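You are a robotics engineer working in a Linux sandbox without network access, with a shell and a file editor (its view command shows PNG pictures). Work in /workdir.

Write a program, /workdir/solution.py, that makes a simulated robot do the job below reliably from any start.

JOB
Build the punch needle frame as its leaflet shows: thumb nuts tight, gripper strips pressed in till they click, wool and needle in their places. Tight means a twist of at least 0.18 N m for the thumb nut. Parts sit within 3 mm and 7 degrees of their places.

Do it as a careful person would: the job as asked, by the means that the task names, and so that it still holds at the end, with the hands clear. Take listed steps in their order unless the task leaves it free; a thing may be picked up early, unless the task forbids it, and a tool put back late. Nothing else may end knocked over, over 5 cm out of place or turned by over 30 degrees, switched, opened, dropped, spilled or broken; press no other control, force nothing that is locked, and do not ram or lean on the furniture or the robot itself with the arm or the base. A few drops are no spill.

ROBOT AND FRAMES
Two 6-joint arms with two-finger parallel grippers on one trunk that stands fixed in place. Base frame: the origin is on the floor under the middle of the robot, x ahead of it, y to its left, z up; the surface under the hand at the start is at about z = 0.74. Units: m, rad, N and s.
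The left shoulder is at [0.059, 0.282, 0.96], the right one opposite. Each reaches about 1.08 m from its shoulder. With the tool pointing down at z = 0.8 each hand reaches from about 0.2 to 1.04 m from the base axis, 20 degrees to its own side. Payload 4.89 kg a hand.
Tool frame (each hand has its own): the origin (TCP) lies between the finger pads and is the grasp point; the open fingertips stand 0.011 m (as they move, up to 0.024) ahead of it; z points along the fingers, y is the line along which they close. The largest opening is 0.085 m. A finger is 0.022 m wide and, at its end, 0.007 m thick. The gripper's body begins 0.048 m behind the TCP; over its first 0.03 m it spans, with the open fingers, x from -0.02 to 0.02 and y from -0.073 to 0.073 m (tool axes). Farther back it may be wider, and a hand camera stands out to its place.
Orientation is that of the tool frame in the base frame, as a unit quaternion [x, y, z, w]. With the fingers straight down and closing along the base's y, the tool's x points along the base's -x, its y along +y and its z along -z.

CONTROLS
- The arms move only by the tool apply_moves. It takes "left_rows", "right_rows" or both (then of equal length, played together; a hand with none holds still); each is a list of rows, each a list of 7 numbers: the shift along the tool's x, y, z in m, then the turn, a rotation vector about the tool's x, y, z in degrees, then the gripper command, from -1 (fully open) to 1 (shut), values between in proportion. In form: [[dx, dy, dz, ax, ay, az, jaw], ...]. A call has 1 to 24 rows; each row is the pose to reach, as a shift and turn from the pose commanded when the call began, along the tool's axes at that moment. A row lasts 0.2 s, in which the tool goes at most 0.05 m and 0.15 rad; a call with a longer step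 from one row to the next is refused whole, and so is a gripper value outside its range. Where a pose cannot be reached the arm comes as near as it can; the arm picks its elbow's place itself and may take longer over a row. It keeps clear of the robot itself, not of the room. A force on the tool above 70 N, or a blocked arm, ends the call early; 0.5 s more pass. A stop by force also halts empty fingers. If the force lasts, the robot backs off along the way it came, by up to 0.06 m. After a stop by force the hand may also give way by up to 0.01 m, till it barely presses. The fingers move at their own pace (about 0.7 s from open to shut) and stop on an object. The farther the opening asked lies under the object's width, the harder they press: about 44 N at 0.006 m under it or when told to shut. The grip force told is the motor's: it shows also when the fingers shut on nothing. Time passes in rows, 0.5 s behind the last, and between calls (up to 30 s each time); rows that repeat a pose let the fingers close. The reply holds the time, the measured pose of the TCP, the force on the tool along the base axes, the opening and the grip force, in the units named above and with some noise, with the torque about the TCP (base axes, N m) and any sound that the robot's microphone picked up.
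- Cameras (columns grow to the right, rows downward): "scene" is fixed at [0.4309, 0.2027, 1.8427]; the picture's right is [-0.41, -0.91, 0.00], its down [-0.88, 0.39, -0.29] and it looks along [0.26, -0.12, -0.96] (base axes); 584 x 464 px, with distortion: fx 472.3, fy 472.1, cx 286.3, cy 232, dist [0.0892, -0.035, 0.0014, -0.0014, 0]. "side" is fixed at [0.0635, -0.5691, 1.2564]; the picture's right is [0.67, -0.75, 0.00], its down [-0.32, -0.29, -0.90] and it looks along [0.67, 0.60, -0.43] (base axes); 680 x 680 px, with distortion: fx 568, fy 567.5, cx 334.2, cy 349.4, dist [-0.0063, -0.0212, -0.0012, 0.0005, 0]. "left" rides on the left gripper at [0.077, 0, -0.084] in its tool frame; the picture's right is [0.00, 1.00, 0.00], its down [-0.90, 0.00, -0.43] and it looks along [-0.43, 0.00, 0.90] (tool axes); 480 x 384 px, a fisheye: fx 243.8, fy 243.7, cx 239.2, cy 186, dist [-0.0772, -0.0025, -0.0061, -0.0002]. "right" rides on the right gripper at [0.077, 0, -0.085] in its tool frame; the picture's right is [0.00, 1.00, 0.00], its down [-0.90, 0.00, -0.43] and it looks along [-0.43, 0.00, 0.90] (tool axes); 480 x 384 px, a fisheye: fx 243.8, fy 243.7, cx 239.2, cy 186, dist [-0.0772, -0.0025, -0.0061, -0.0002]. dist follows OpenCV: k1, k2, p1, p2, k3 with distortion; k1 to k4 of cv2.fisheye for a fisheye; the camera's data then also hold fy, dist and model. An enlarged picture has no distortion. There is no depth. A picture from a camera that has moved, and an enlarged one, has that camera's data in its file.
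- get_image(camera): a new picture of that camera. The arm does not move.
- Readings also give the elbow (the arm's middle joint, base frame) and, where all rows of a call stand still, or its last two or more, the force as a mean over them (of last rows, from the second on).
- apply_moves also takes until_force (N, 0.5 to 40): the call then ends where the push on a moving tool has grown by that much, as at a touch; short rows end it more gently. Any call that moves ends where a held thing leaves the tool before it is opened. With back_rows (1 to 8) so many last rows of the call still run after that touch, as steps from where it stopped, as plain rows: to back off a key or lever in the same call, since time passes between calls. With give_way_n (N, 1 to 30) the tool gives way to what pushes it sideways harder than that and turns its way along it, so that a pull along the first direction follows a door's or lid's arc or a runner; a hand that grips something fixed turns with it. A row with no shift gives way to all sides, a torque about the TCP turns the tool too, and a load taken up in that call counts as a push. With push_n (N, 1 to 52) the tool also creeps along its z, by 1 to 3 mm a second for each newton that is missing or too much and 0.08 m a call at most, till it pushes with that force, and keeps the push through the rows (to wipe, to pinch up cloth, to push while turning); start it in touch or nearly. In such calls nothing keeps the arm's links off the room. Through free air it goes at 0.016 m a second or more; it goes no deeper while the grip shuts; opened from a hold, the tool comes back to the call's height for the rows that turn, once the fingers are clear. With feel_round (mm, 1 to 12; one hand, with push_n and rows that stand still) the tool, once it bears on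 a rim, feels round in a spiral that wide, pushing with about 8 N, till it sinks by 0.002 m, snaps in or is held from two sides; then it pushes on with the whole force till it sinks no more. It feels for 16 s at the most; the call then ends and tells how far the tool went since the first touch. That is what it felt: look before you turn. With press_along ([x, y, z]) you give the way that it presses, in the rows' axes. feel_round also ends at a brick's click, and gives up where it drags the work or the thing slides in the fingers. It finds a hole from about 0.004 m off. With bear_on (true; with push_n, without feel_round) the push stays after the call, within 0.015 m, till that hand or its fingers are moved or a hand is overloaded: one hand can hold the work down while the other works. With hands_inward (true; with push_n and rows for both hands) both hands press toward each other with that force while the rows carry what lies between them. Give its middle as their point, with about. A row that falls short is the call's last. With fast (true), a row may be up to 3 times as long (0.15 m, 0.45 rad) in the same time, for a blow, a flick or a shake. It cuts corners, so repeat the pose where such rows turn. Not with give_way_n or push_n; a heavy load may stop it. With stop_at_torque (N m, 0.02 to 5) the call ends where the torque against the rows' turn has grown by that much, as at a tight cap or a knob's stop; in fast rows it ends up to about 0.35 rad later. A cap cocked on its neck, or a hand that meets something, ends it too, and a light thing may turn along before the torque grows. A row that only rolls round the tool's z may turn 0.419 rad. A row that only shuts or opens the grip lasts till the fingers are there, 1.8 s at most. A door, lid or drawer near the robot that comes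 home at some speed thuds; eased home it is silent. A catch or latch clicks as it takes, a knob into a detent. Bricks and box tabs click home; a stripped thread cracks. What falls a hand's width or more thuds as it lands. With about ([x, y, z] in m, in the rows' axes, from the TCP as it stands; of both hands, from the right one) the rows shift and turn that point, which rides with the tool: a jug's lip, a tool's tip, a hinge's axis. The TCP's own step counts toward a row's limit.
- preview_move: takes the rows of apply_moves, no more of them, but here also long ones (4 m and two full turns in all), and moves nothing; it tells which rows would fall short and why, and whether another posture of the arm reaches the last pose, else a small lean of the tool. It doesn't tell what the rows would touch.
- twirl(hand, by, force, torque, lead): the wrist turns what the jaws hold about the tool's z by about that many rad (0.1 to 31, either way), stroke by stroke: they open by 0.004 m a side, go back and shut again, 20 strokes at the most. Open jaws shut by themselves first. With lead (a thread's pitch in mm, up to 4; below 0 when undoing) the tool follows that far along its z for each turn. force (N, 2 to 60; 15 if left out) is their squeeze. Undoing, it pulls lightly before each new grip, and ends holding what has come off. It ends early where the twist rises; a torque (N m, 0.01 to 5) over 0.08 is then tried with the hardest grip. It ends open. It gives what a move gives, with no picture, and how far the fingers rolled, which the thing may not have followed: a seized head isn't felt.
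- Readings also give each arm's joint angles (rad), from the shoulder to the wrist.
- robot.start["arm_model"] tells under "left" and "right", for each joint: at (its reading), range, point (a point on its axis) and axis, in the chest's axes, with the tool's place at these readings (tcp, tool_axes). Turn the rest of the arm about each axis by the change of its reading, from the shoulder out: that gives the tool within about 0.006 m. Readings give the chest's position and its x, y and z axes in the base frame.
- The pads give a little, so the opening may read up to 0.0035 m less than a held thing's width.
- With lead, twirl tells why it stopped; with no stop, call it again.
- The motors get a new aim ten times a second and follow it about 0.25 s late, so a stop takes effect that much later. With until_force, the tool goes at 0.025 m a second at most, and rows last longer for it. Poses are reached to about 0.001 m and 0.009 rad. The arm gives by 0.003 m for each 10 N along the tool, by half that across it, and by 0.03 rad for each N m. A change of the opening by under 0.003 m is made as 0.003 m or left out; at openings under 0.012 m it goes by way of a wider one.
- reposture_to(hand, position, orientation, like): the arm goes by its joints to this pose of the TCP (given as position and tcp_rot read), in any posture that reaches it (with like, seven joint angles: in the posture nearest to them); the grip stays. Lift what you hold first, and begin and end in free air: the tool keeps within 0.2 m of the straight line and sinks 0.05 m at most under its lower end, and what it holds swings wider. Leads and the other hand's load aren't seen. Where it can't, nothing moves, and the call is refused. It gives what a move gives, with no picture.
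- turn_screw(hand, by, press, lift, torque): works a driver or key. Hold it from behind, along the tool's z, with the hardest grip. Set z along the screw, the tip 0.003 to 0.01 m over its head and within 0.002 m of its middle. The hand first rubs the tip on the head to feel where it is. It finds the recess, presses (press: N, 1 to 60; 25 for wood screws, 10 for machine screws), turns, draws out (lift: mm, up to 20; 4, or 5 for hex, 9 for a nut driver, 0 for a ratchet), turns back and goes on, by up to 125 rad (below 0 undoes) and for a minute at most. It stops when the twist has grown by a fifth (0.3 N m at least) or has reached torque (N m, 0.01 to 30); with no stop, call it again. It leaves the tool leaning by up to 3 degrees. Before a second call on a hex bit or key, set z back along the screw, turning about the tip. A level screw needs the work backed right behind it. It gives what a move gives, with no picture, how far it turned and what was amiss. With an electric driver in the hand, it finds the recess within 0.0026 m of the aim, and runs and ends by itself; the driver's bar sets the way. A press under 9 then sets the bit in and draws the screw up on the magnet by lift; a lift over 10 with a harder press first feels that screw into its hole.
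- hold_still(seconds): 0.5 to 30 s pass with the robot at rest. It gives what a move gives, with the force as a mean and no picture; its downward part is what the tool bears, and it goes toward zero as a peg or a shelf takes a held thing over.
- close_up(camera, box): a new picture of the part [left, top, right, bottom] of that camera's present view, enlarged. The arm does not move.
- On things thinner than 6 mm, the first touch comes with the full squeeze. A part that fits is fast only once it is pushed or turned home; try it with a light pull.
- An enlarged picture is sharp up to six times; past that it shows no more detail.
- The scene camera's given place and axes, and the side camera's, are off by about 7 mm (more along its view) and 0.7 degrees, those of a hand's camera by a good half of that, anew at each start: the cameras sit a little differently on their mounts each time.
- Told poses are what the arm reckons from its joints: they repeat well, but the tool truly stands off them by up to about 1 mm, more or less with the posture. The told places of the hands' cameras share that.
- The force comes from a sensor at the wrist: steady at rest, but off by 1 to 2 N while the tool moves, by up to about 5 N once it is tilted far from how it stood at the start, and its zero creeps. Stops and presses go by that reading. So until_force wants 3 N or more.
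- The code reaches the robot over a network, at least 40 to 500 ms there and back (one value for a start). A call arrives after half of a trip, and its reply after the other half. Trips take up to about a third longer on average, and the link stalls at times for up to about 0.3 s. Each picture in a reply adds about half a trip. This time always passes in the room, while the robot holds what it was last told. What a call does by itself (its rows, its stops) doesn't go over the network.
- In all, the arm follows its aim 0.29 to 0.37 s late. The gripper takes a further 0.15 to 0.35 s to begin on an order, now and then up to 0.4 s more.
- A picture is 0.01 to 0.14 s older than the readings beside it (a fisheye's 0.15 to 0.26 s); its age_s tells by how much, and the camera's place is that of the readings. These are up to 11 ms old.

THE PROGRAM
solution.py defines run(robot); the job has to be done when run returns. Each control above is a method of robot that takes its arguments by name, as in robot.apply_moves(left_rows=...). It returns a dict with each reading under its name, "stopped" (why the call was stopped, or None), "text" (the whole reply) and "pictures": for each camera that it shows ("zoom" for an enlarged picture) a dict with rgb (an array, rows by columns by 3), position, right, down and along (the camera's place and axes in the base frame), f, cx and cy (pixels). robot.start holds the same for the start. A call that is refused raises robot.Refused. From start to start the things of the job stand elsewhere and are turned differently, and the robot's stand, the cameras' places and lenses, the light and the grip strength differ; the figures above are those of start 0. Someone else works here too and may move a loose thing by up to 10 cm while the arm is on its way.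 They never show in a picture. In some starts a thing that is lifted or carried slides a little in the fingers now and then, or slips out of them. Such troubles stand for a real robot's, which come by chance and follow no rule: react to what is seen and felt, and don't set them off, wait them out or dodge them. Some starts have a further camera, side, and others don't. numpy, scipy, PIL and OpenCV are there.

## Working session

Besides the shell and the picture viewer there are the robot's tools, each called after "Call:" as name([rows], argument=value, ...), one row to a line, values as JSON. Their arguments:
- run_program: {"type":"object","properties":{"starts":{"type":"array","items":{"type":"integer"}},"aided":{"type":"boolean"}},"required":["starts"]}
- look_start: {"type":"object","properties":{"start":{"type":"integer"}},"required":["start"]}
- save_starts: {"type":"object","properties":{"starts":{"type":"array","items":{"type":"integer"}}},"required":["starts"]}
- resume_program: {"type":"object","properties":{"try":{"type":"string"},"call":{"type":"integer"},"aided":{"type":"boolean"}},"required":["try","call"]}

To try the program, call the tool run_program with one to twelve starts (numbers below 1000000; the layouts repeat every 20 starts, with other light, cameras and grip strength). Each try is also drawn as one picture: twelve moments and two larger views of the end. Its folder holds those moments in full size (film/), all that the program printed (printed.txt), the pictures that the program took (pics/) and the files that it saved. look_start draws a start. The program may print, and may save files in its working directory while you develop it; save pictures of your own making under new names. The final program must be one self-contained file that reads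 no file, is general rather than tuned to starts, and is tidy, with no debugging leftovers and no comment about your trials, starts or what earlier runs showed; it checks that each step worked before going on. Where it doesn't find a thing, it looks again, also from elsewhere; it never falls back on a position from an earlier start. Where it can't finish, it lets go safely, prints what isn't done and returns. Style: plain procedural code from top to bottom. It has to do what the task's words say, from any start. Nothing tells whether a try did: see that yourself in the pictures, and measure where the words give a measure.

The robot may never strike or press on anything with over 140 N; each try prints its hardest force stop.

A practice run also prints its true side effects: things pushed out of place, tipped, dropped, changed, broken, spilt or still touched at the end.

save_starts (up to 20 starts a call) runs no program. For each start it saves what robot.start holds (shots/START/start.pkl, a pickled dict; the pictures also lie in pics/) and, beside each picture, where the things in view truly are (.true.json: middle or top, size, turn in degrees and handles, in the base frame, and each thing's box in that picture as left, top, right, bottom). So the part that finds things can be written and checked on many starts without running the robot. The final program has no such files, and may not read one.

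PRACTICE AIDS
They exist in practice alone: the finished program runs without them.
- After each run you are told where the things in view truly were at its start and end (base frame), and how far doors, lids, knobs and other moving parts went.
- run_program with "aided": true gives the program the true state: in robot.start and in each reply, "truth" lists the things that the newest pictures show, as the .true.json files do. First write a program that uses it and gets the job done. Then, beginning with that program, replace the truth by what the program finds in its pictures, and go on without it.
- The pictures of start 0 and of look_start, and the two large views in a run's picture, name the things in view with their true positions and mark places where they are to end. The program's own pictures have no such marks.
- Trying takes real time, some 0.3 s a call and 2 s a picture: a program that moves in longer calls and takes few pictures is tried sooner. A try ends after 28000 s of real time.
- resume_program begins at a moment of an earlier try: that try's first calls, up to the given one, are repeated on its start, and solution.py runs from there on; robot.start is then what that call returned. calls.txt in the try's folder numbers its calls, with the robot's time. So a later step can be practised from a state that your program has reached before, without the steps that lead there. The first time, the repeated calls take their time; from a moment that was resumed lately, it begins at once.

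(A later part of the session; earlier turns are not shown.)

```bash
cd /workdir && cat src/p0_shapes.py src/p1_arm.py
```

```text
"""Builds the punch needle frame of the leaflet with two arms, guided by the hand cameras.

Poses are 4 x 4 matrices in the robot's base frame. Every thing is a set of simple blocks, which
serve both to find it in a picture and to keep the hands clear of it.
"""
import itertools

import cv2
import numpy as np
from numpy.linalg import inv, norm
from scipy.optimize import least_squares
from scipy.spatial.transform import Rotation


class Setback(Exception):
    """A step did not come out as planned."""


# ---------------------------------------------------------------- geometry

def pose(place=(0, 0, 0), turn=(0, 0, 0)):
    T = np.eye(4)
    T[:3, :3] = Rotation.from_rotvec(turn).as_matrix()
    T[:3, 3] = place
    return T


def flat(x, y, z, yaw=0.0):
    return pose((x, y, z), (0, 0, yaw))


def put(T, points):
    return np.asarray(points, float) @ T[:3, :3].T + T[:3, 3]


def turn_of(T):
    return Rotation.from_matrix(T[..., :3, :3]).as_rotvec()


def shifted(T, shift):
    T = T.copy()
    T[..., :3, 3] += shift
    return T


def turned(T, turn, about):
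    """The pose after a turn (base axes) about a point."""
    return pose(about, turn) @ shifted(T, -np.asarray(about))


def unit(v):
    return v / np.maximum(norm(v, axis=-1, keepdims=True), 1e-12)


def grid(*axes):
    return np.stack(np.meshgrid(*axes, indexing="ij"), -1).reshape(-1, len(axes))


def box(length, width, bottom, top, x=0, y=0):
    """A block, from sizes in mm: its middle, its half sizes in m, and 0 for square."""
    return np.array([x, y, (bottom + top) / 2, length / 2, width / 2, (top - bottom) / 2, 0]) / 1000


def rod(across, bottom, top, x=0, y=0, tapering_to=None):
    """An upright round block: as a box, with the lower and upper radius, and 1 for round."""
    return box(across, tapering_to or across, bottom, top, x, y) + [0, 0, 0, 0, 0, 0, 1]


def pack(bodies):
    """The blocks of (blocks, pose) pairs as arrays of middles, axes, half sizes and roundness."""
    blocks = np.vstack([b for b, _ in bodies])
    half, is_round = blocks[:, 3:6].copy(), blocks[:, 6] > 0
    half[is_round, :2] = half[is_round, :2].mean(1, keepdims=True)
    return (np.vstack([put(T, b[:, :3]) for b, T in bodies]),
            np.vstack([np.tile(T[:3, :3], (len(b), 1, 1)) for b, T in bodies]), half, is_round)


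def largest(triples):
    return np.maximum(np.maximum(triples[..., 0], triples[..., 1]), triples[..., 2])


def distances(packed, points):
    """How far each point lies outside each block; negative inside."""
    middle, axes, half, is_round = packed
    local = np.abs((points - middle[:, None]) @ axes)
    local[is_round, :, 0] = norm(local[is_round, :, :2], axis=-1)
    local[is_round, :, 1] = 0
    over = local - half[:, None]
    return np.sqrt(np.maximum(over, 0) ** 2 @ np.ones(3)) + np.minimum(largest(over), 0)


def near(packed, point, radius):
    keep = distances(packed, np.reshape(point, (1, 3)))[:, 0] < radius
    return tuple(a[keep] for a in packed)


def hidden(packed, points, eye, skin):
    """Which points the blocks, thinned by skin, hide from the eye."""
    middle, axes, half, is_round = packed
    half = np.maximum(half[:, None] - skin, 1e-5)
    start, ray = (points - middle[:, None]) @ axes, (eye - points) @ axes + 1e-12
    a, b = (-half - start) / ray, (half - start) / ray
    enter, leave = np.minimum(a, b), np.maximum(a, b)
    s, r = start[is_round, :, :2], ray[is_round, :, :2]
    square = (r * r).sum(-1)
    mid = -(s * r).sum(-1) / square
    chord = np.sqrt(np.maximum(mid ** 2 - ((s * s).sum(-1) - half[is_round, :, 0] ** 2) / square, 0))
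    enter[is_round, :, :2], leave[is_round, :, :2] = (mid - chord)[..., None], (mid + chord)[..., None]
    return (np.minimum(-largest(-leave), 1) > np.maximum(largest(enter), 0)).any(0)


def shell(block, spacing, inset=0.0):
    """Points on the faces of a block, moved inward by inset."""
    half = np.maximum(block[3:6] - inset, 1e-6)
    counts = np.ceil(2 * half / spacing - 0.01).astype(int) + 1
    points = grid(*[np.linspace(-1, 1, n) for n in counts])
    points = points[np.abs(points).max(1) == 1]
    if block[6]:
        rim = np.abs(points[:, :2]).max(1, keepdims=True)
        radius = np.interp(points[:, 2:], [-1, 1], half[:2])
        return block[:3] + np.c_[unit(points[:, :2]) * rim * radius, points[:, 2] * half[2]]
    return block[:3] + points * half


def stroke(a, b, spacing):
    """Points along a straight edge, each with the edge's direction."""
    count = max(2, round(norm(b - a) / spacing))
    along = (np.arange(count)[:, None] + 0.5) / count
    return np.c_[a + along * (b - a), np.tile(unit(b - a), (count, 1))]


def block_edges(block, spacing):
    """Points, directions and outward directions along the edges of a block."""
    middle, half, found = block[:3], block[3:6], []
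    if block[6]:
        for side, radius in zip((-1, 1), half[:2]):
            angles = np.linspace(0, 2 * np.pi, max(16, int(6.3 * radius / spacing)), endpoint=False)
            out = np.c_[np.cos(angles), np.sin(angles), 0 * angles]
            up = np.array([0, 0, side])
            found.append(np.c_[middle + radius * out + up * half[2], np.cross(up, out), out, 0 * out + up])
        return np.vstack(found)
    for axis, sign_v, sign_w in itertools.product(range(3), (-1, 1), (-1, 1)):
        u, v, w = np.roll(np.eye(3), -axis, 0) * [[1], [sign_v], [sign_w]]
        line = stroke(middle + (v + w - u) * half, middle + (v + w + u) * half, spacing)
        found.append(np.c_[line, np.tile(np.r_[v, w], (len(line), 1))])
    return np.vstack(found)


WOOD = ((0.03, -0.02, -0.25), (0.1, 0.14, 0.7))


def model(solids, holes=(), tint=WOOD, folds=2, tumbles=()):
    """A kind of thing. tint: its log red/green, blue/green and green against the base's wood,
    and their spreads. folds: in how many turns about its z it is the same. tumbles: how it may lie when upset."""
    solids = np.array(solids)
    own = pack([(solids, np.eye(4))])
    hull = np.vstack([shell(b, 0.012) for b in solids])
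    size = np.ptp(hull, axis=0).max()
    spacing = np.clip(size / 80, 0.0012, 0.003)
    edges = np.vstack([block_edges(b, spacing) for b in solids])
    for a, b in ((1, -1), (-1, 1)):
        beside = edges[:, :3] + 3e-4 * (a * edges[:, 6:9] + b * edges[:, 9:])
        edges = edges[distances(own, beside).min(0) > 0]
    skin = np.vstack([shell(b, np.clip(size / 30, 0.003, 0.01 if size > 0.28 else 0.005)) for b in solids])
    skin = skin[norm(skin[:, None] - edges[:, :3], axis=-1).min(1) > 0.002]
    skin = skin[(distances(own, skin) < 1e-4).sum(0) <= 1]
    for hole in holes:
        rim = block_edges(hole, spacing / 2)
        edges = np.vstack([edges, rim[rim[:, 2] > hole[2] + hole[5] - 1e-6]])
        skin = skin[distances(pack([(hole[None], np.eye(4))]), skin)[0] > 0.001]
    rests = []
    for turn in ((0, 0, 0), *tumbles):
        lying = put(pose(turn=turn), hull)
        low, high = lying.min(0), lying.max(0)
        rests.append(pose((*-(low + high)[:2] / 2, -low[2]), turn))
    return dict(solids=solids, own=own, hull=hull, size=size, spacing=spacing, edges=edges[:, :6],
                skin=skin, core=np.vstack([shell(b, size / 12, 0.0015) for b in solids]), tint=np.array(tint), folds=folds, rests=rests,
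                middle=(hull.min(0) + hull.max(0)) / 2)


def tray(length, width, height):
    walls = [box(5, width, 0, height, x=s * (length - 5) / 2) for s in (-1, 1)]
    walls += [box(length - 10, 5, 0, height, y=s * (width - 5) / 2) for s in (-1, 1)]
    return model([box(length - 10, width - 10, 0, 6), *walls])


# ---------------------------------------------------------------- the kit

TABLE = 0.74
UP = np.array([0, 0, 1.0])
TOPPLED = ((0, np.pi / 2, 0),)
ROLLED = ((np.pi / 2, 0, 0), (np.pi, 0, 0))
CORNERS = [(x, y) for y in (85, -85) for x in (-147, 83)]
SPINDLE_HOLE, NEEDLE_HOLDER = (135, 60), (135, -60)
SOCKETS = [("leg", flat(x, -0.085, 0.01)) for x in (-0.108, -0.036, 0.036, 0.108)]
SOCKETS += [("spindle", flat(0.1, 0.015, 0.009)), ("needle", flat(0.1, -0.03, 0.01))]
FIXTURES = ("base", "wide tray", "narrow tray")
TEAL = ((-0.62, 0.3, -0.5), (0.17, 0.14, 0.7))
KINDS = {
    "base": model([box(340, 220, -24, 0), rod(28, 0, 22, *NEEDLE_HOLDER)],
                  [box(20.7, 20.7, -18, 0, x, y) for x, y in CORNERS]
                  + [rod(10.5, -15, 0, *SPINDLE_HOLE), rod(10.5, 0, 22, *NEEDLE_HOLDER)], folds=1),
    "wide tray": tray(310, 250, 15.5),
    "narrow tray": tray(342, 80.5, 14),
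    "rack": model([box(260, 36, 6, 28, 0, -85), box(28, 28, 6, 28, 100, 15), box(28, 28, 6, 46, 100, -30)]),
    "leg": model([box(20, 20, 0, 18), box(26, 26, 18, 92), rod(6, 92, 126)],
                 tint=((0.12, -0.11, -0.3), (0.09, 0.13, 0.6)), folds=4, tumbles=TOPPLED),
    "spindle": model([rod(10, 0, 85)], tint=((0.08, 0, -0.85), (0.1, 0.16, 0.5)), folds=12, tumbles=TOPPLED),
    "long rail": model([box(260, 30, 0, 10), box(200, 30, 10, 20)],
                       [box(157, 13, 12, 20), rod(7.5, 0, 10, -115), rod(7.5, 0, 10, 115)],
                       tint=((0.15, -0.11, -0.5), (0.09, 0.12, 0.6)), tumbles=ROLLED),
    "short rail": model([box(140, 30, 0, 10), box(200, 30, 10, 20)],
                        [box(96, 13, 12, 20), rod(7.5, 10, 20, -85), rod(7.5, 10, 20, 85)],
                        tint=((0.33, -0.26, -0.9), (0.11, 0.24, 0.6)), tumbles=ROLLED),
    "nut": model([rod(27.5, 0, 16)], [rod(6.6, 0, 16)], tint=((-0.08, 0.2, -1.05), (0.14, 0.22, 0.55)), folds=12, tumbles=TOPPLED),
    "long strip": model([box(155, 12, 0, 14)], tint=TEAL, tumbles=ROLLED[:1]),
    "short strip": model([box(95, 12, 0, 14)], tint=TEAL, tumbles=ROLLED[:1]),
    "wool": model([rod(54, 4, 37), rod(46, 0, 4, tapering_to=54), rod(54, 37, 42, tapering_to=44)],
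                  [rod(13.7, 0, 42)], tint=((0.57, -0.28, -0.65), (0.18, 0.28, 0.6)), folds=12, tumbles=TOPPLED),
    "needle": model([rod(3.7, 0, 20), rod(9.7, 20, 33), rod(20, 35, 78, tapering_to=21),
                     rod(21, 78, 97, tapering_to=16.3), rod(16.3, 97, 110, tapering_to=19.2),
                     rod(19.2, 110, 118, tapering_to=13.8)], tint=((0.05, -1.3, -0.1), (0.12, 0.7, 0.6)), folds=12, tumbles=TOPPLED),
}

# ---------------------------------------------------------------- what is known of the room

things, last_seen = [], {}


def add(name, T):
    """A new thing. hand and grip tell who holds it and how; seat is its pose on the base."""
    things.append(dict(name=name, kind=KINDS[name], pose=T, hand=None, grip=None, seat=None))
    return things[-1]


def forget(thing):
    last_seen[thing["name"]] = thing["pose"][:3, 3]
    things[:] = [t for t in things if t is not thing]


def named(*names):
    return [t for t in things if t["name"] in names]


def held_by(hand):
    return next((t for t in things if t["hand"] == hand), None)


def middle_of(thing):
    return put(thing["pose"], thing["kind"]["middle"])


def obstacles(left_out=None, more=()):
    """The table, the leaflet that leans behind the base, and the things that are not held."""
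    bodies = [(box(4000, 4000, -100, 0)[None], flat(0, 0, TABLE)), *more]
    for base in named("base"):
        bodies.append((box(560, 20, 0, 320, y=10)[None], base["pose"] @ pose((0, 0.13, -0.024), (-0.47, 0, 0))))
    return pack(bodies + [(t["kind"]["solids"], t["pose"]) for t in things if not t["hand"] and t is not left_out])


def floor_at(points):
    """The height of the table, tray floor or base under each point."""
    heights = np.full(len(points), TABLE)
    for thing in named(*FIXTURES):
        slab = thing["kind"]["solids"][0]
        local = put(inv(thing["pose"]), np.c_[points[:, :2], heights])
        heights[(np.abs(local[:, :2]) < slab[3:5]).all(1)] = TABLE + 2 * slab[5]
    return heights


# ---------------------------------------------------------------- the arms

HANDS = {"left": 1, "right": -1}
OTHER = {"left": "right", "right": "left"}
DOWN = pose(turn=(0, np.pi, 0))
WIDEST = 0.085
link, readings, tool, aim, jaws = {}, {}, {}, {}, {}


def note(reply):
    """Takes in the readings of a reply; held things move with their hands."""
    readings.update(reply)
    for hand in HANDS:
        turn = Rotation.from_quat(readings[hand + "_tcp_rot"]).as_rotvec()
        tool[hand] = pose(readings[hand + "_position"], turn)
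    for thing in things:
        if thing["hand"]:
            thing["pose"] = tool[thing["hand"]] @ thing["grip"]
    return reply


def call(control, **arguments):
    try:
        return note(getattr(link["robot"], control)(**arguments))
    except link["robot"].Refused as refusal:
        raise Setback(f"{control} was refused: {refusal}")


def posture(hand, poses):
    """For tool poses: the reach to spare, the last joint's angle, the arm's heading, and points
    along wrist and forearm. The spare reach is negative where a joint would near its limit."""
    side, z = HANDS[hand], poses[:, :3, 2]
    shoulder = np.array([0.06, 0.42 * side, 0.96])
    wrist = poses[:, :3, 3] - 0.242 * z
    out = wrist - shoulder
    radius = norm(out[:, :2], axis=1)
    heading = np.arctan2(out[:, 1], out[:, 0]) + side * np.arcsin(0.1336 / np.maximum(radius, 0.14))
    across = np.c_[-np.sin(heading), np.cos(heading), 0 * heading]
    ahead = unit(np.cross(z, across))
    knuckle = wrist - 0.0997 * ahead
    forearm = knuckle + 0.1336 * side * across
    stretch = norm(forearm - shoulder, axis=1)
    roll = np.arctan2(-(poses[:, :3, 0] * np.cross(z, ahead)).sum(1), -(poses[:, :3, 0] * ahead).sum(1))
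    sound = ((np.abs(roll) < 2.95) & (np.abs((z * across).sum(1)) < 0.93) & (stretch > 0.27)
             & (radius > 0.25) & (np.abs(heading) < 1.7) & (ahead[:, 2] > -0.9))
    joints = np.stack([wrist + 0.08 * z, wrist, knuckle, forearm], 1)
    return np.where(sound, 0.8155 - stretch, -1), roll, heading, joints


def fingertip(opening):
    """How far the fingertips stand ahead of the TCP."""
    return 0.011 + 0.935 * (np.sqrt(0.05715 ** 2 - (opening / 2 - 0.0049) ** 2) - 0.043)


def gripper(opening):
    """The gripper's blocks in the tool frame: fingertips, fingers, then knuckles, body and camera."""
    gap, tip = opening * 500, fingertip(opening) * 1000
    pairs = [(22, 7, tip - 8, tip, gap + 3.5), (22, 13, tip - 40, tip - 8, gap + 6.5),
             (39, 30, tip - 58, tip - 38, gap + 16), (39, 50, -90, tip - 58, 40 + gap / 5)]
    return np.array([box(*pair[:4], y=side * pair[4]) for pair in pairs for side in (-1, 1)]
                    + [box(60, 75, -100, -62), rod(80, -170, -100), box(34, 30, -115, -75, 83),
                       box(50, 40, -125, -105, 50), box(24, 40, -120, -75, -48)])


def gripper_balls(opening, known={}):
    """The gripper as balls in the tool frame: rows of x, y, z and radius."""
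    key = round(opening * 2000)
    if key not in known:
        sizes = [(0.005, 0.0008)] * 2 + [(0.008, 0.0025)] * 2 + [(0.018, 0.009)] * 4 + [(0.024, 0.012)] * 5
        shells = [(shell(block, *size), size[1]) for block, size in zip(gripper(key / 2000), sizes)]
        known[key] = np.vstack([np.c_[points, np.full(len(points), radius)] for points, radius in shells])
    return known[key]


def clearance(packed, T, balls, enough):
    """The least gap between balls that ride at pose T and the blocks, up to enough."""
    points, least = put(T, balls[:, :3]), enough
    middle = points.mean(0)
    packed = near(packed, middle, (norm(points - middle, axis=1) + balls[:, 3]).max() + enough)
    if len(packed[0]):
        least = min(least, (distances(packed, points) - balls[:, 3]).min())
    return least


def arm_clearance(packed, joints):
    return distances(packed, joints.reshape(-1, 3)).min(0).reshape(len(joints), -1).min(1) - 0.06


def hand_balls(hand):
    """The hand as it is now, with what it holds."""
    balls, load = gripper_balls(readings[hand + "_opening"]), held_by(hand)
    if load:
        points = put(load["grip"], load["kind"]["hull"])
        balls = np.vstack([balls, np.c_[points, np.full(len(points), 0.002)]])
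    return balls


def slide(start, end, step):
    """Poses along a straight line and the shortest turn."""
    turn, shift = turn_of(end @ inv(start)), end[:3, 3] - start[:3, 3]
    count = int(max(norm(shift) / step, norm(turn) / 0.1)) + 1
    return [shifted(turned(start, turn * k / count, start[:3, 3]), shift * k / count) for k in range(1, count + 1)]


def glide(hand, start, end):
    """Poses along a straight line, turning the way round that keeps the wrist within its range."""
    _, roll, heading, _ = posture(hand, np.array([start, end]))
    ends = []
    for T in (start, end):
        lean = unit(np.cross(-UP, T[:3, 2])) * np.arccos(np.clip(-T[2, 2], -1, 1))
        level = pose(turn=-lean) @ T @ DOWN
        ends.append(np.r_[T[:3, 3], lean, np.arctan2(level[1, 0], level[0, 0])])
    change = ends[1] - ends[0]
    change[6] += 2 * np.pi * round((np.diff(heading - roll)[0] - change[6]) / (2 * np.pi))
    count = int(max(norm(change[:3]) / 0.04, (norm(change[3:6]) + abs(change[6])) / 0.135)) + 1
    steps = [ends[0] + change * k / count for k in range(1, count + 1)]
    return [pose(s[:3], s[3:6]) @ flat(0, 0, 0, s[6]) @ DOWN for s in steps]


def rows(hand, poses):
    steps = inv(aim[hand]) @ np.array(poses)
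    jaw = np.full(len(steps), np.clip(1 - 2 * jaws[hand] / WIDEST, -1, 1))
    return {hand + "_rows": np.c_[steps[:, :3, 3], np.degrees(turn_of(steps)), jaw].tolist()}


def apart(a, b):
    """The distance and the angle between two poses."""
    return norm(a[:3, 3] - b[:3, 3]), norm(turn_of(a @ inv(b)))


def follow(hand, poses):
    """Moves through free air and comes to rest."""
    poses = list(poses) + [poses[-1]]
    for first in range(0, len(poses), 22):
        stretch = poses[first:first + 22]
        stopped = call("apply_moves", **rows(hand, stretch))["stopped"]
        aim[hand] = stretch[-1]
        off, askew = apart(aim[hand], tool[hand])
        if stopped or off > 0.003 or askew > 0.025:
            aim[hand] = tool[hand]
        if stopped or off > 0.015 or askew > 0.1:
            raise Setback(f"the {hand} hand did not get through: {stopped or 'it fell short'}")


def feel(hand, shift, force=5.0, step=0.005):
    """Moves in a straight line until something is touched; returns the length that was left."""
    start, way = aim[hand], unit(shift)
    poses = slide(start, shifted(start, shift), max(step, norm(shift) / 23))
    if not call("apply_moves", **rows(hand, poses), until_force=force)["stopped"]:
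        aim[hand] = poses[-1]
        return 0.0
    gone = (tool[hand] - start)[:3, 3] @ way
    aim[hand] = shifted(start, gone * way)
    return max(norm(shift) - gone, 1e-4)


def press(hand, force, seconds, **options):
    """Presses straight down with that force; returns the reply."""
    reply = call("apply_moves", **rows(hand, [aim[hand]] * round(seconds * 5)), push_n=force,
                 press_along=(-aim[hand][2, :3]).tolist(), **options)
    aim[hand] = shifted(aim[hand], (tool[hand] - aim[hand])[:3, 3])
    return reply


def set_jaws(hand, opening):
    jaws[hand] = opening
    call("apply_moves", **rows(hand, [aim[hand]] * 2))
    return readings[hand + "_opening"]


def ways_to(hand, goal):
    """Ways to the goal that rise, cross and sink again: the lowest first."""
    start = aim[hand]
    shoulder = np.array([0.06, 0.42 * HANDS[hand], 0.96])
    for height in np.arange(min(start[2, 3], goal[2, 3]), 1.25, 0.02):
        for inward in (0, 0.03, 0.08):
            tops = []
            for T in (start, goal):
                rise = max(height - T[2, 3], 0)
                back = unit((shoulder - T[:3, 3]) * [1, 1, 0]) * min(inward, rise)
                tops.append(shifted(T, rise * UP + back))
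            yield slide(start, tops[0], 0.03), glide(hand, *tops), slide(tops[1], goal, 0.03)


def hand_bodies(hand):
    """The hand and what it holds, as blocks with their poses."""
    loads = [(t["kind"]["solids"], t["pose"]) for t in things if t["hand"] == hand]
    return [(gripper(readings[hand + "_opening"]), tool[hand])] + loads


def travel(hand, goal, alone=True):
    """Takes the hand, with its load, to the goal by a way that is clear and within reach."""
    if alone:
        park(OTHER[hand])
    packed, balls = obstacles(more=hand_bodies(OTHER[hand])), hand_balls(hand)
    at_ends = [clearance(packed, T, balls, 0.012) - 0.002 for T in (aim[hand], goal)]
    for up, across, down in ways_to(hand, goal):
        way = np.array([aim[hand], *up, *across, *down])
        spare, roll, _, joints = posture(hand, way)
        if spare.min() < min(spare[0], 0) or np.abs(np.diff(roll)).max() > 1:
            continue
        if arm_clearance(packed, joints).min() < 0:
            continue
        stages = (([up[-1], *across], 0.012), ([aim[hand], *up], at_ends[0]), ([across[-1], *down], at_ends[1]))
        if all(clearance(packed, T, balls, needed) >= needed for poses, needed in stages
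               for a, b in zip(poses, poses[1:]) for T in slide(a, b, 0.014)):
            moving = [b for a, b in zip(way, way[1:]) if sum(apart(a, b)) > 1e-6]
            return follow(hand, moving or [goal])
    raise Setback(f"the {hand} hand has no clear way")


def park(hand):
    resting = flat(0.38, 0.56 * HANDS[hand], 1.1) @ DOWN
    if apart(aim[hand], resting)[0] > 0.02:
        travel(hand, resting, alone=False)
```

```bash
cd /workdir && cat src/p2_see.py
```

```text
# ---------------------------------------------------------------- seeing

LENS = pose((0.077, 0, -0.0845), (0, -0.4457, 0)) @ pose(turn=(0, 0, np.pi / 2))
SIGHT = unit(np.array([-0.22, 0, 1]))
mount = {hand: np.eye(4) for hand in HANDS}
wood = {hand: np.array([0.23, -0.37, 5.24]) for hand in HANDS}


def pixels(picture, points):
    """Where points, given in the camera's frame, show in the picture."""
    return points[..., :2] / np.maximum(points[..., 2:], 1e-3) * picture["f"] + picture["centre"]


def eye_of(picture):
    return picture["told"] @ mount[picture["hand"]]


def sample(image, at):
    """The image at those pixels, and which of them lie in it."""
    column, row = np.rint(at[..., 0]).astype(int), np.rint(at[..., 1]).astype(int)
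    inside = (column > 2) & (row > 2) & (column < image.shape[1] - 3) & (row < image.shape[0] - 3)
    return image[row * inside, column * inside], inside


def snap(hand, points, margin=0.01):
    """An enlarged picture of the points, with a mask of what the hands leave free."""
    camera = link["cameras"][hand]
    local = put(inv(tool[hand] @ LENS), points)
    angle = np.minimum(np.arctan2(norm(local[:, :2], axis=1), local[:, 2]), 0.8)
    at = unit(local[:, :2]) * (angle * (1 + camera["dist"][0] * angle ** 2) * camera["f"])[:, None]
    height, width = camera["rgb"].shape[:2]
    half = np.clip(np.ptp(at, axis=0).max() / 2 + margin / norm(local, axis=1).min() * camera["f"], 30, 165)
    middle = (at.min(0) + at.max(0)) / 2 + [camera["cx"], camera["cy"]]
    middle = np.clip(middle, half, [width - half, height - half])
    shot = call("close_up", camera=hand, box=[int(v) for v in (*middle - half, *middle + half)])["pictures"]["zoom"]
    axes = Rotation.from_matrix(np.stack([shot["right"], shot["down"], shot["along"]], 1))
    picture = dict(hand=hand, told=pose(shot["position"], axes.as_rotvec()), f=shot["f"],
                   centre=np.array([shot["cx"], shot["cy"]]), rgb=shot["rgb"], maps={},
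                   smooth=cv2.GaussianBlur(shot["rgb"].astype(np.float32), (0, 0), 0.7))
    free = np.ones(shot["rgb"].shape[:2], np.uint8)
    for block in gripper(readings[hand + "_opening"])[:8]:
        corners = put(inv(eye_of(picture)) @ tool[hand], shell(block, 1.0, -0.002))
        at = np.clip(pixels(picture, corners), -3000, 3000).astype(np.int32)
        cv2.fillConvexPoly(free, cv2.convexHull(at), 0)
    picture["free"] = free
    picture["beside"] = [(gripper(readings[OTHER[hand] + "_opening"]), tool[OTHER[hand]])]
    return picture


def outline(kind, eye):
    """Points and directions along the edges that an eye (in the thing's frame) sees of it."""
    edges = [kind["edges"]]
    for block in kind["solids"][kind["solids"][:, 6] > 0]:
        away = (eye - block[:3])[:2]
        for side in (-1, 1) if norm(away) > 1.5 * block[3] else ():
            angle = np.arctan2(away[1], away[0]) + side * np.arccos(block[3] / norm(away))
            out = np.array([np.cos(angle), np.sin(angle), 0])
            edges.append(stroke(block[:3] + out * block[3] - UP * block[5],
                                block[:3] + out * block[4] + UP * block[5], kind["spacing"]))
    edges = np.vstack(edges)
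    return edges[~hidden(kind["own"], edges[:, :3], eye, 0.0003)]


def screens(picture, thing):
    """What may hide a thing in a picture: the other things, held or not, and the other hand."""
    return pack(picture["beside"] + [(t["kind"]["solids"], t["pose"]) for t in things if t is not thing])


def unhidden(picture, screen, seen_as, points):
    """Which of a thing's points show; seen_as is its pose in the camera's frame."""
    eye = eye_of(picture)
    free, inside = sample(picture["free"], pixels(picture, put(seen_as, points)))
    return inside & (free > 0) & ~hidden(screen, put(eye @ seen_as, points), eye[:3, 3], 0.0007)


def match_edges(picture, kind, screen, seen_as, width):
    """Pairs the outline with the steps in colour nearby: points, normals, pixels and weights."""
    edges = outline(kind, inv(seen_as)[:3, 3])
    edges = edges[unhidden(picture, screen, seen_as, edges[:, :3])]
    at = pixels(picture, put(seen_as, edges[:, :3]))
    along = unit(pixels(picture, put(seen_as, edges[:, :3] + 1e-4 * edges[:, 3:])) - at)
    normal = along[:, ::-1] * [1, -1]
    if not len(edges):
        return edges[:, :3], normal, at, np.zeros(0)
    offsets = np.arange(-int(2.5 * width) - 3, int(2.5 * width) + 4)
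    profile = 0
    for aside in (-1.2, 0, 1.2):
        line = ((at + aside * along)[:, None] + offsets[:, None] * normal[:, None]).astype(np.float32)
        profile += cv2.remap(picture["smooth"], line, None, cv2.INTER_LINEAR, borderMode=cv2.BORDER_REPLICATE) / 3
    change = norm(profile[:, 2:] - profile[:, :-2], axis=2)
    before, here, after = change[:, :-2], change[:, 1:-1], change[:, 2:]
    peak = (here > before) & (here >= after) & (here > 7)
    offsets = offsets[2:-2] + peak * 0.5 * (before - after) / np.minimum(before - 2 * here + after, -1e-6)
    best = np.arange(len(at)), (np.minimum(here * peak, 60) * np.exp(-0.5 * (offsets / (1.5 * width)) ** 2)).argmax(1)
    return edges[:, :3], normal, at + offsets[best][:, None] * normal, np.minimum((here * peak)[best], 40) / 40


def align(pictures, thing, seen_as, leeway, reach):
    """Fits x so that the thing, at the poses seen_as(x) in the cameras' frames, meets the pictures'
    edges. leeway is how far each x is likely from 0; reach is how far off the edges may be, in m."""
    x, leeway = np.zeros(len(leeway)), np.array(leeway)
    screen = [screens(picture, thing) for picture in pictures]
    widest = max(reach * p["f"] / norm(put(T, thing["kind"]["middle"])) for p, T in zip(pictures, seen_as(x)))
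    for width in np.r_[np.geomspace(max(widest, 1.5), 1, 6), 1]:
        pairs = [match_edges(p, thing["kind"], s, T, width) for p, s, T in zip(pictures, screen, seen_as(x))]

        def misfit(x):
            return np.concatenate([((pixels(p, put(T, points)) - at) * normal).sum(1)
                                   for p, T, (points, normal, at, _) in zip(pictures, seen_as(x), pairs)])

        errors, strength, step = misfit(x), np.concatenate([pair[3] for pair in pairs]), 0 * x
        slopes = np.stack([(misfit(x + 1e-5 * axis) - errors) / 1e-5 for axis in np.eye(len(x))], 1)
        for _ in range(6):
            weights = 0.1 * strength / (1 + ((errors + slopes @ step) / width) ** 2) ** 2 / width
            normal_matrix = slopes.T @ (slopes * weights[:, None]) + np.diag(leeway ** -2.0)
            step = -np.linalg.solve(normal_matrix, slopes.T @ (weights * errors) + x / leeway ** 2)
        x = x + step
    return x


def tints(rgb):
    logs = np.log(rgb.astype(np.float32) + 8)
    return np.stack([logs[..., 0] - logs[..., 1], logs[..., 2] - logs[..., 1], logs[..., 1]], -1)


def likeness(rgb, hand, kind):
    """From 0 to 1: how well colours go with that kind of thing."""
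    tint, spread = kind["tint"]
    return np.exp(-(((tints(rgb) - wood[hand] - tint) / spread) ** 2).sum(-1) ** 2 / 8)


def quality(picture, thing):
    """From 0 to 1: how well the picture's edges and colours bear out the thing at its pose."""
    kind, seen_as, screen = thing["kind"], inv(eye_of(picture)) @ thing["pose"], screens(picture, thing)
    slack = max(1.2, 0.0007 * picture["f"] / norm(put(seen_as, kind["middle"])))
    points, normal, at, strength = match_edges(picture, kind, screen, seen_as, slack / 1.2)
    skin = kind["skin"][~hidden(kind["own"], kind["skin"], inv(seen_as)[:3, 3], 0.0003)]
    skin = skin[unhidden(picture, screen, seen_as, skin)]
    if len(points) < 20 or len(skin) < 3:
        return 0.0
    met = (norm(pixels(picture, put(seen_as, points)) - at, axis=1) < slack) * np.minimum(2 * strength, 1)
    colours = sample(picture["smooth"], pixels(picture, put(seen_as, skin)))[0]
    weakest = np.linalg.eigvals(inv(normal.T @ normal + np.eye(2)) @ ((normal.T * met) @ normal + 0.5 * np.eye(2))).real.min()
    return met.mean() ** 0.65 * weakest ** 0.35 * min(1, likeness(colours, picture["hand"], kind).mean() / 0.6)


def refit(pictures, thing, leeway, reach, frame=None):
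    """Corrects a thing's pose; leeway holds for shifts and turns in frame (default: about its
    middle, in base axes). Returns the worst of the pictures' qualities."""
    frame = pose(middle_of(thing)) if frame is None else frame
    inner, views = inv(frame) @ thing["pose"], [inv(eye_of(p)) @ frame for p in pictures]
    x = align(pictures, thing, lambda x: [view @ pose(x[:3], x[3:]) @ inner for view in views], leeway, reach)
    thing["pose"] = frame @ pose(x[:3], x[3:]) @ inner
    return min(quality(picture, thing) for picture in pictures)


def coarse_maps(picture, scale):
    """The picture shrunk, and for eight directions how clear an edge runs near each pixel."""
    if scale not in picture["maps"]:
        small = cv2.resize(picture["smooth"], None, fx=scale, fy=scale, interpolation=cv2.INTER_AREA)
        dx, dy = (cv2.Sobel(small, -1, *order) / 4 for order in ((1, 0), (0, 1)))
        change = [norm(np.cos(a) * dx + np.sin(a) * dy, axis=2) for a in np.arange(8) * np.pi / 8]
        clear = np.clip((np.stack(change, -1) - np.stack(change[4:] + change[:4], -1) - 4) / 24, 0, 1)
        clear = 0.6 * cv2.dilate(clear, np.ones((3, 3))) + 0.4 * clear
        free = cv2.resize(picture["free"], small.shape[1::-1], interpolation=cv2.INTER_NEAREST)
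        picture["maps"][scale] = small, np.float32(np.vstack(clear.transpose(2, 0, 1))), np.float32(free)
    return picture["maps"][scale]


def guesses(picture, name, around, radius, rests):
    """Likely poses of such a thing within radius of a point, the likeliest first."""
    kind, eye = KINDS[name], eye_of(picture)
    view, step = inv(eye), np.clip(kind["size"] / 50, 0.002, 0.006)
    scale = min(1.0, round(2 * norm(eye[:3, 3] - around) / picture["f"] / step * 20) / 20 + 0.05)
    small, clear, free = coarse_maps(picture, scale)
    alike = np.float32(likeness(small, picture["hand"], kind)) * free
    offsets = grid(*[np.arange(-radius, radius + step, step)] * 2)
    spots = np.c_[offsets + around[:2], floor_at(offsets + around[:2]) if name not in FIXTURES else 0 * offsets[:, 0] + TABLE]

    def where(points, shifts):
        """The shrunk picture's pixels of the points, for each of the shifts."""
        local = [np.add.outer(a, b, dtype=np.float32) for a, b in zip(put(view, shifts).T, view[:3, :3] @ points.T)]
        zoom, centre = np.float32(picture["f"] * scale) / local[2], np.float32((picture["centre"] + 0.5) * scale - 0.5)
        return local[0] * zoom + centre[0], local[1] * zoom + centre[1]

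    def read(image, at):
        return cv2.remap(image, *at, cv2.INTER_NEAREST)

    found = []
    for rest in rests:
        upright = rest[2, 2] > 0.9
        span = 2 * np.pi / (kind["folds"] if upright else 1)
        extent = norm(put(rest, kind["hull"])[:, :2], axis=1).max()
        yaws = np.linspace(0, span, 1 if upright and kind["folds"] > 4 else int(span * extent / step / 1.5) + 1, endpoint=False)
        wide = int(0.008 / step * 4) + 1
        hopeful, inside = sample(cv2.dilate(alike, np.ones((wide, wide))), np.hstack(where(put(rest, [kind["middle"]]), spots)))
        places = spots[inside & (hopeful > 0.5)]
        tiles = np.floor((places[:, :2] - around[:2]) / max(0.08, extent) + 0.5) @ [1, 100]
        for tile, yaw in itertools.product(np.unique(tiles), yaws):
            shifts = places[tiles == tile]
            T = flat(0, 0, 0, yaw) @ rest
            local_eye = put(inv(T), eye[:3, 3] - shifts.mean(0))
            skin = kind["skin"][::len(kind["skin"]) // 60 + 1]
            at = where(put(T, skin[~hidden(kind["own"], skin, local_eye, 0.0003)]), shifts)
            colour = np.minimum(read(alike, at).sum(1) / np.maximum(read(free, at).sum(1), 1) / 0.7, 1)
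            shifts, colour = shifts[colour > 0.5], colour[colour > 0.5]
            if not len(shifts):
                continue
            edges = outline(kind, local_eye)
            edges = edges[::len(edges) // 70 + 1]
            at = where(put(T, edges[:, :3]), shifts)
            ahead = where(put(T, edges[:, :3] + 1e-3 * edges[:, 3:]), shifts[:1])
            direction = np.rint(np.arctan2(at[0][:1] - ahead[0], ahead[1] - at[1][:1]) * 8 / np.pi) % 8
            shown = read(free, at)
            edge = (read(clear, (at[0], at[1] + direction * len(free))) * shown).sum(1)
            scores = colour * edge / np.maximum(shown.sum(1), 0.8 * len(edges))
            found += [(scores[i], shifted(T, shifts[i])) for i in np.argsort(-scores)[:40] if scores[i] > 0.25]
    best = []
    for _, T in sorted(found, key=lambda pair: -pair[0]):
        if len(best) < 10 and all(norm((T - other)[:3, 3]) > 4 * step or (T[:3, :3] * other[:3, :3]).sum() < 2.7 for other in best):
            best.append(T)
    return best


LEVEL = (0.01, 0.01, 0.001, 0.002, 0.002, 0.1)
UNSURE = (0.01, 0.01, 0.008, 0.015, 0.015, 0.1)
CLOSE = (0.002, 0.002, 0.001, 0.002, 0.002, 0.02)
GOOD, SURE = 0.45, 0.65


def overlaps(thing, other):
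    """Whether two things would take up the same room."""
    return any((distances(b["kind"]["own"], put(inv(b["pose"]) @ a["pose"], a["kind"]["core"])).min(0) < 0).mean() > 0.2
               for a, b in ((thing, other), (other, thing)) if a["kind"]["size"] <= b["kind"]["size"])


def spot(views, name, count, upset=False, leeway=LEVEL):
    """Adds up to count such things, the clearest in the views (picture, point, radius); returns them."""
    kind, trials = KINDS[name], []
    for picture, around, radius in views:
        for T in guesses(picture, name, around, radius, kind["rests"][:None if upset else 1]):
            trial = dict(name=name, kind=kind, pose=T)
            trials.append((refit([picture], trial, leeway, np.clip(kind["size"] / 60, 0.002, 0.005)), trial))
    spotted = []
    for score, trial in sorted(trials, key=lambda pair: -pair[0]):
        if score > GOOD and len(spotted) < count and not any(overlaps(trial, t) for t in things if t["name"] != "rack"):
            spotted.append(add(name, trial["pose"]))
            spotted[-1]["score"] = score
    return spotted


def viewpoint(hand, point, distance, like):
    """A tool pose, as like the given one as reach and room allow, whose camera looks at the point."""
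    leans = [(0, 0, 0)] + [size * np.array([np.cos(a), np.sin(a), 0]) for size in (0.2, 0.4, 0.6) for a in np.arange(8) * np.pi / 4]
    poses, costs = [], []
    for lean, yaw in itertools.product(leans, np.arange(-5, 7) * np.pi / 6):
        T = pose(turn=lean) @ flat(0, 0, 0, yaw) @ pose(turn=turn_of(like))
        poses.append(shifted(T, point - put(T, LENS[:3, 3] + distance * SIGHT)))
        costs.append(norm(lean) + 0.3 * abs(yaw))
    spare, _, _, joints = posture(hand, np.array(poses))
    packed, balls = obstacles(), hand_balls(hand)
    usable = (spare > 0.01) & (arm_clearance(packed, joints) > 0.02)
    for k in np.argsort(costs):
        if usable[k] and poses[k][2, 2] < -0.5 and clearance(packed, poses[k], balls, 0.02) >= 0.02:
            return poses[k]
    raise Setback(f"the {hand} hand cannot look there")


def look(hand, point, distance, radius, like=DOWN):
    """Goes to look at what lies within radius of a point."""
    travel(hand, viewpoint(hand, point, distance, like))
    return snap(hand, point + radius * np.array([[1, 0, 0], [-1, 0, 0], [0, 1, 0], [0, -1, 0]]), 0)


def calibrate(hand, base):
    """Finds how the camera truly sits on the hand, and the wood's colour, from views of the base."""
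    pictures, sightings = [], []
    for yaw, lean, aside, distance in ((0, 0, 0, 0.4), (1.4, 0.3, 0.04, 0.3), (0, -0.3, 0, 0.27), (-1.4, 0, -0.04, 0.3)):
        point = put(base["pose"], (aside, 0, 0))
        like = flat(0, 0, 0, yaw) @ DOWN @ pose(turn=(0, lean, 0))
        picture = look(hand, point, distance, 0.2, like)
        before = base["pose"]
        forget(base)
        seen = spot([(picture, before[:3, 3], 0.025)], "base", 1, leeway=UNSURE)
        things[:] = [t for t in things if t["name"] != "base"] + [base]
        if seen:
            pictures.append(picture)
            sightings.append(inv(eye_of(picture)) @ seen[0]["pose"])
    if len(pictures) < 3:
        raise Setback("the base does not show where it was")
    corners = shell(base["kind"]["solids"][0], 1.0)
    leeway = np.array([0.02, 0.02, 0.001, 1e-4, 1e-4, 0.1] + [0.004] * 3 + [0.008] * 3)

    def seen_as(x):
        return [inv(p["told"] @ pose(x[6:9], x[9:])) @ base["pose"] @ pose(x[:3], x[3:6]) for p in pictures]

    def misfit(x):
        errors = [pixels(p, put(T, corners)) - pixels(p, put(S, corners)) for p, T, S in zip(pictures, seen_as(x), sightings)]
        return np.r_[np.ravel(errors) / 3, x / leeway]

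    rough = least_squares(misfit, np.zeros(12), x_scale=leeway, loss="soft_l1").x
    x = rough + align(pictures, base, lambda x: seen_as(rough + x), leeway, 0.004)
    base["pose"], mount[hand] = base["pose"] @ pose(x[:3], x[3:6]), pose(x[6:9], x[9:])
    if min(quality(picture, base) for picture in pictures) < GOOD:
        raise Setback("the views of the base do not agree")
    board = put(inv(eye_of(pictures[0])) @ base["pose"], grid(np.linspace(-0.12, 0.1, 20), np.linspace(-0.06, 0.06, 20), [0]))
    wood[hand] = np.median(tints(sample(pictures[0]["smooth"], pixels(pictures[0], board))[0]), 0)


def find_pins(pictures, strip):
    """Rolls a strip's pose to the side on which the pictures show its rows of pins."""
    kind, T = strip["kind"], strip["pose"]
    along = np.arange(0.005 - kind["size"] / 2, kind["size"] / 2 - 0.005, 0.0005)
    rolls = [turned(T, T[:3, 0] * k * np.pi / 2, middle_of(strip)) for k in range(4)]
    ripples = []
    for roll in rolls:
        ripple = 0
        for picture, row in itertools.product(pictures, (-0.0035, 0, 0.0035)):
            seen_as, strongest = inv(eye_of(picture)) @ roll, 0
            for line in (grid(along, [row + aside], [height]) for aside in (-7e-4, 0, 7e-4) for height in (0.0145, 0.0153)):
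                shows = unhidden(picture, screens(picture, strip), seen_as, line)
                shows &= ~hidden(kind["own"], line, inv(seen_as)[:3, 3], 0)
                if shows.sum() > 60:
                    grey = sample(picture["rgb"], pixels(picture, put(seen_as, line[shows])))[0].mean(1)
                    steps = np.clip(np.diff(grey), -60, 60)
                    strongest = max(strongest, abs((steps * np.exp(2j * np.pi * along[shows][1:] / 0.004)).mean()))
            ripple += strongest
        ripples.append(ripple)
    strip["ripples"] = ripples
    if max(ripples) < 2:
        ripples = [-roll[2, 2] for roll in rolls]
    strip["pose"] = rolls[int(np.argmax(ripples))]


def nearer_hand(point):
    return "left" if point[1] > 0.05 else "right"


def picture_of(hand, thing, margin=0.02):
    return snap(hand, put(thing["pose"], thing["kind"]["hull"]), margin)


def examine(thing):
    """Measures a loose thing from two sides; forgets it if the pictures do not bear it out."""
    hand, T = nearer_hand(middle_of(thing)), thing["pose"]
    length = T[:3, 2 if thing["kind"]["folds"] > 2 else 0]
    yaw = np.arctan(length[1] / (length[0] + 1e-9)) if abs(length[2]) < 0.7 else 0
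    pictures, score = [], 0
    for lean in ((0.4 * HANDS[hand], 0, 0), (0, 0, 0)):
        like = flat(0, 0, 0, yaw) @ DOWN @ pose(turn=lean)
        travel(hand, viewpoint(hand, middle_of(thing), 0.19 + 0.35 * thing["kind"]["size"], like))
        pictures.append(picture_of(hand, thing, 0.03))
    for reach in (0.004, 0.008):
        if score < SURE:
            thing["pose"] = T
            refit(pictures, thing, (0.005, 0.005, 0.005, 0.03, 0.03, 0.05), reach)
            if "strip" in thing["name"]:
                find_pins(pictures, thing)
            score = refit(pictures, thing, (0.003, 0.003, 0.003, 0.03, 0.03, 0.03), 0.002)
    if score < GOOD:
        forget(thing)
        raise Setback(f"the {thing['name']} is not where it was seen")
    level(thing)


def level(thing):
    """Takes a thing that lies nearly flat to lie quite flat."""
    T = thing["pose"]
    axis = np.abs(T[2, :3]).argmax()
    lean = np.cross(T[:3, axis] * np.sign(T[2, axis]), UP)
    if norm(lean) < 0.05 and norm(lean) * thing["kind"]["size"] < 0.004:
        thing["pose"] = turned(T, lean, middle_of(thing))


def hunt(name, hint):
    """Searches the table for such a thing, near the hint first, and again from other sides."""
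    centre = named("base")[0]["pose"][:3, 3]
    points = grid(centre[0] + np.array([-0.24, 0.02]), centre[1] + np.arange(-2, 3) * 0.27, [TABLE])
    points = [np.r_[hint[:2], TABLE], *points[np.argsort(norm(points - hint, axis=1))]]
    for yaw, point in itertools.product((0, 1.5), points):
        try:
            picture = look(nearer_hand(point), point, 0.36, 0.2, flat(0, 0, 0, yaw) @ DOWN)
        except Setback:
            continue
        for thing in spot([(picture, point, 0.19)], name, 1, upset=True):
            try:
                examine(thing)
                return thing
            except Setback:
                forget(thing)
    return None


def find_base():
    """Finds the base and sets up both hand cameras on it."""
    for x, y, yaw in ((0.72, 0.1, 0), (0.62, -0.15, 0), (0.62, 0.35, 0), (0.72, 0.1, 1.5), (0.55, 0.1, -1.5)):
        point = np.array([x, y, TABLE])
        for base in spot([(look(nearer_hand(point), point, 0.5, 0.3, flat(0, 0, 0, yaw) @ DOWN), point, 0.2)],
                         "base", 1, leeway=UNSURE):
            base["pose"] = flat(*base["pose"][:2, 3], TABLE + 0.024, turn_of(base["pose"])[2])
            try:
                for hand in HANDS:
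                    calibrate(hand, base)
                return base
            except Setback:
                forget(base)
    raise Setback("the base was not found")


def survey(base):
    """Finds the trays around the base and the parts in and near them."""
    views = []
    for hand, x, y in (("right", -0.06, -0.33), ("right", -0.2, 0), ("left", -0.05, 0.36)):
        point = np.r_[base["pose"][:2, 3] + [x, y], TABLE]
        views.append((look(hand, point, 0.45, 0.26), point))
    for (picture, point), name in zip(views, ("wide tray", "narrow tray", "wide tray")):
        spot([(picture, point, 0.14)], name, 1)
    racks = []
    for holder, (picture, _), yaw in itertools.product(named("wide tray"), views[::2], (0, np.pi)):
        T = holder["pose"] @ flat(0, 0, 0, yaw)
        trials = [dict(kind=KINDS[name], pose=T @ socket) for name, socket in SOCKETS]
        racks.append((np.mean([refit([picture], trial, CLOSE, 0.002) for trial in trials]), T))
    if racks and max(score for score, _ in racks) > 0.3:
        T = max(racks, key=lambda pair: pair[0])[1]
        for name, socket in [("rack", np.eye(4))] + SOCKETS:
            add(name, T @ socket)
    for name, count in (("wool", 1), ("nut", 4), ("long strip", 2), ("short strip", 2), ("long rail", 2), ("short rail", 2)):
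        spot([(picture, point, 0.3) for picture, point in views], name, count, upset="strip" in name)
```

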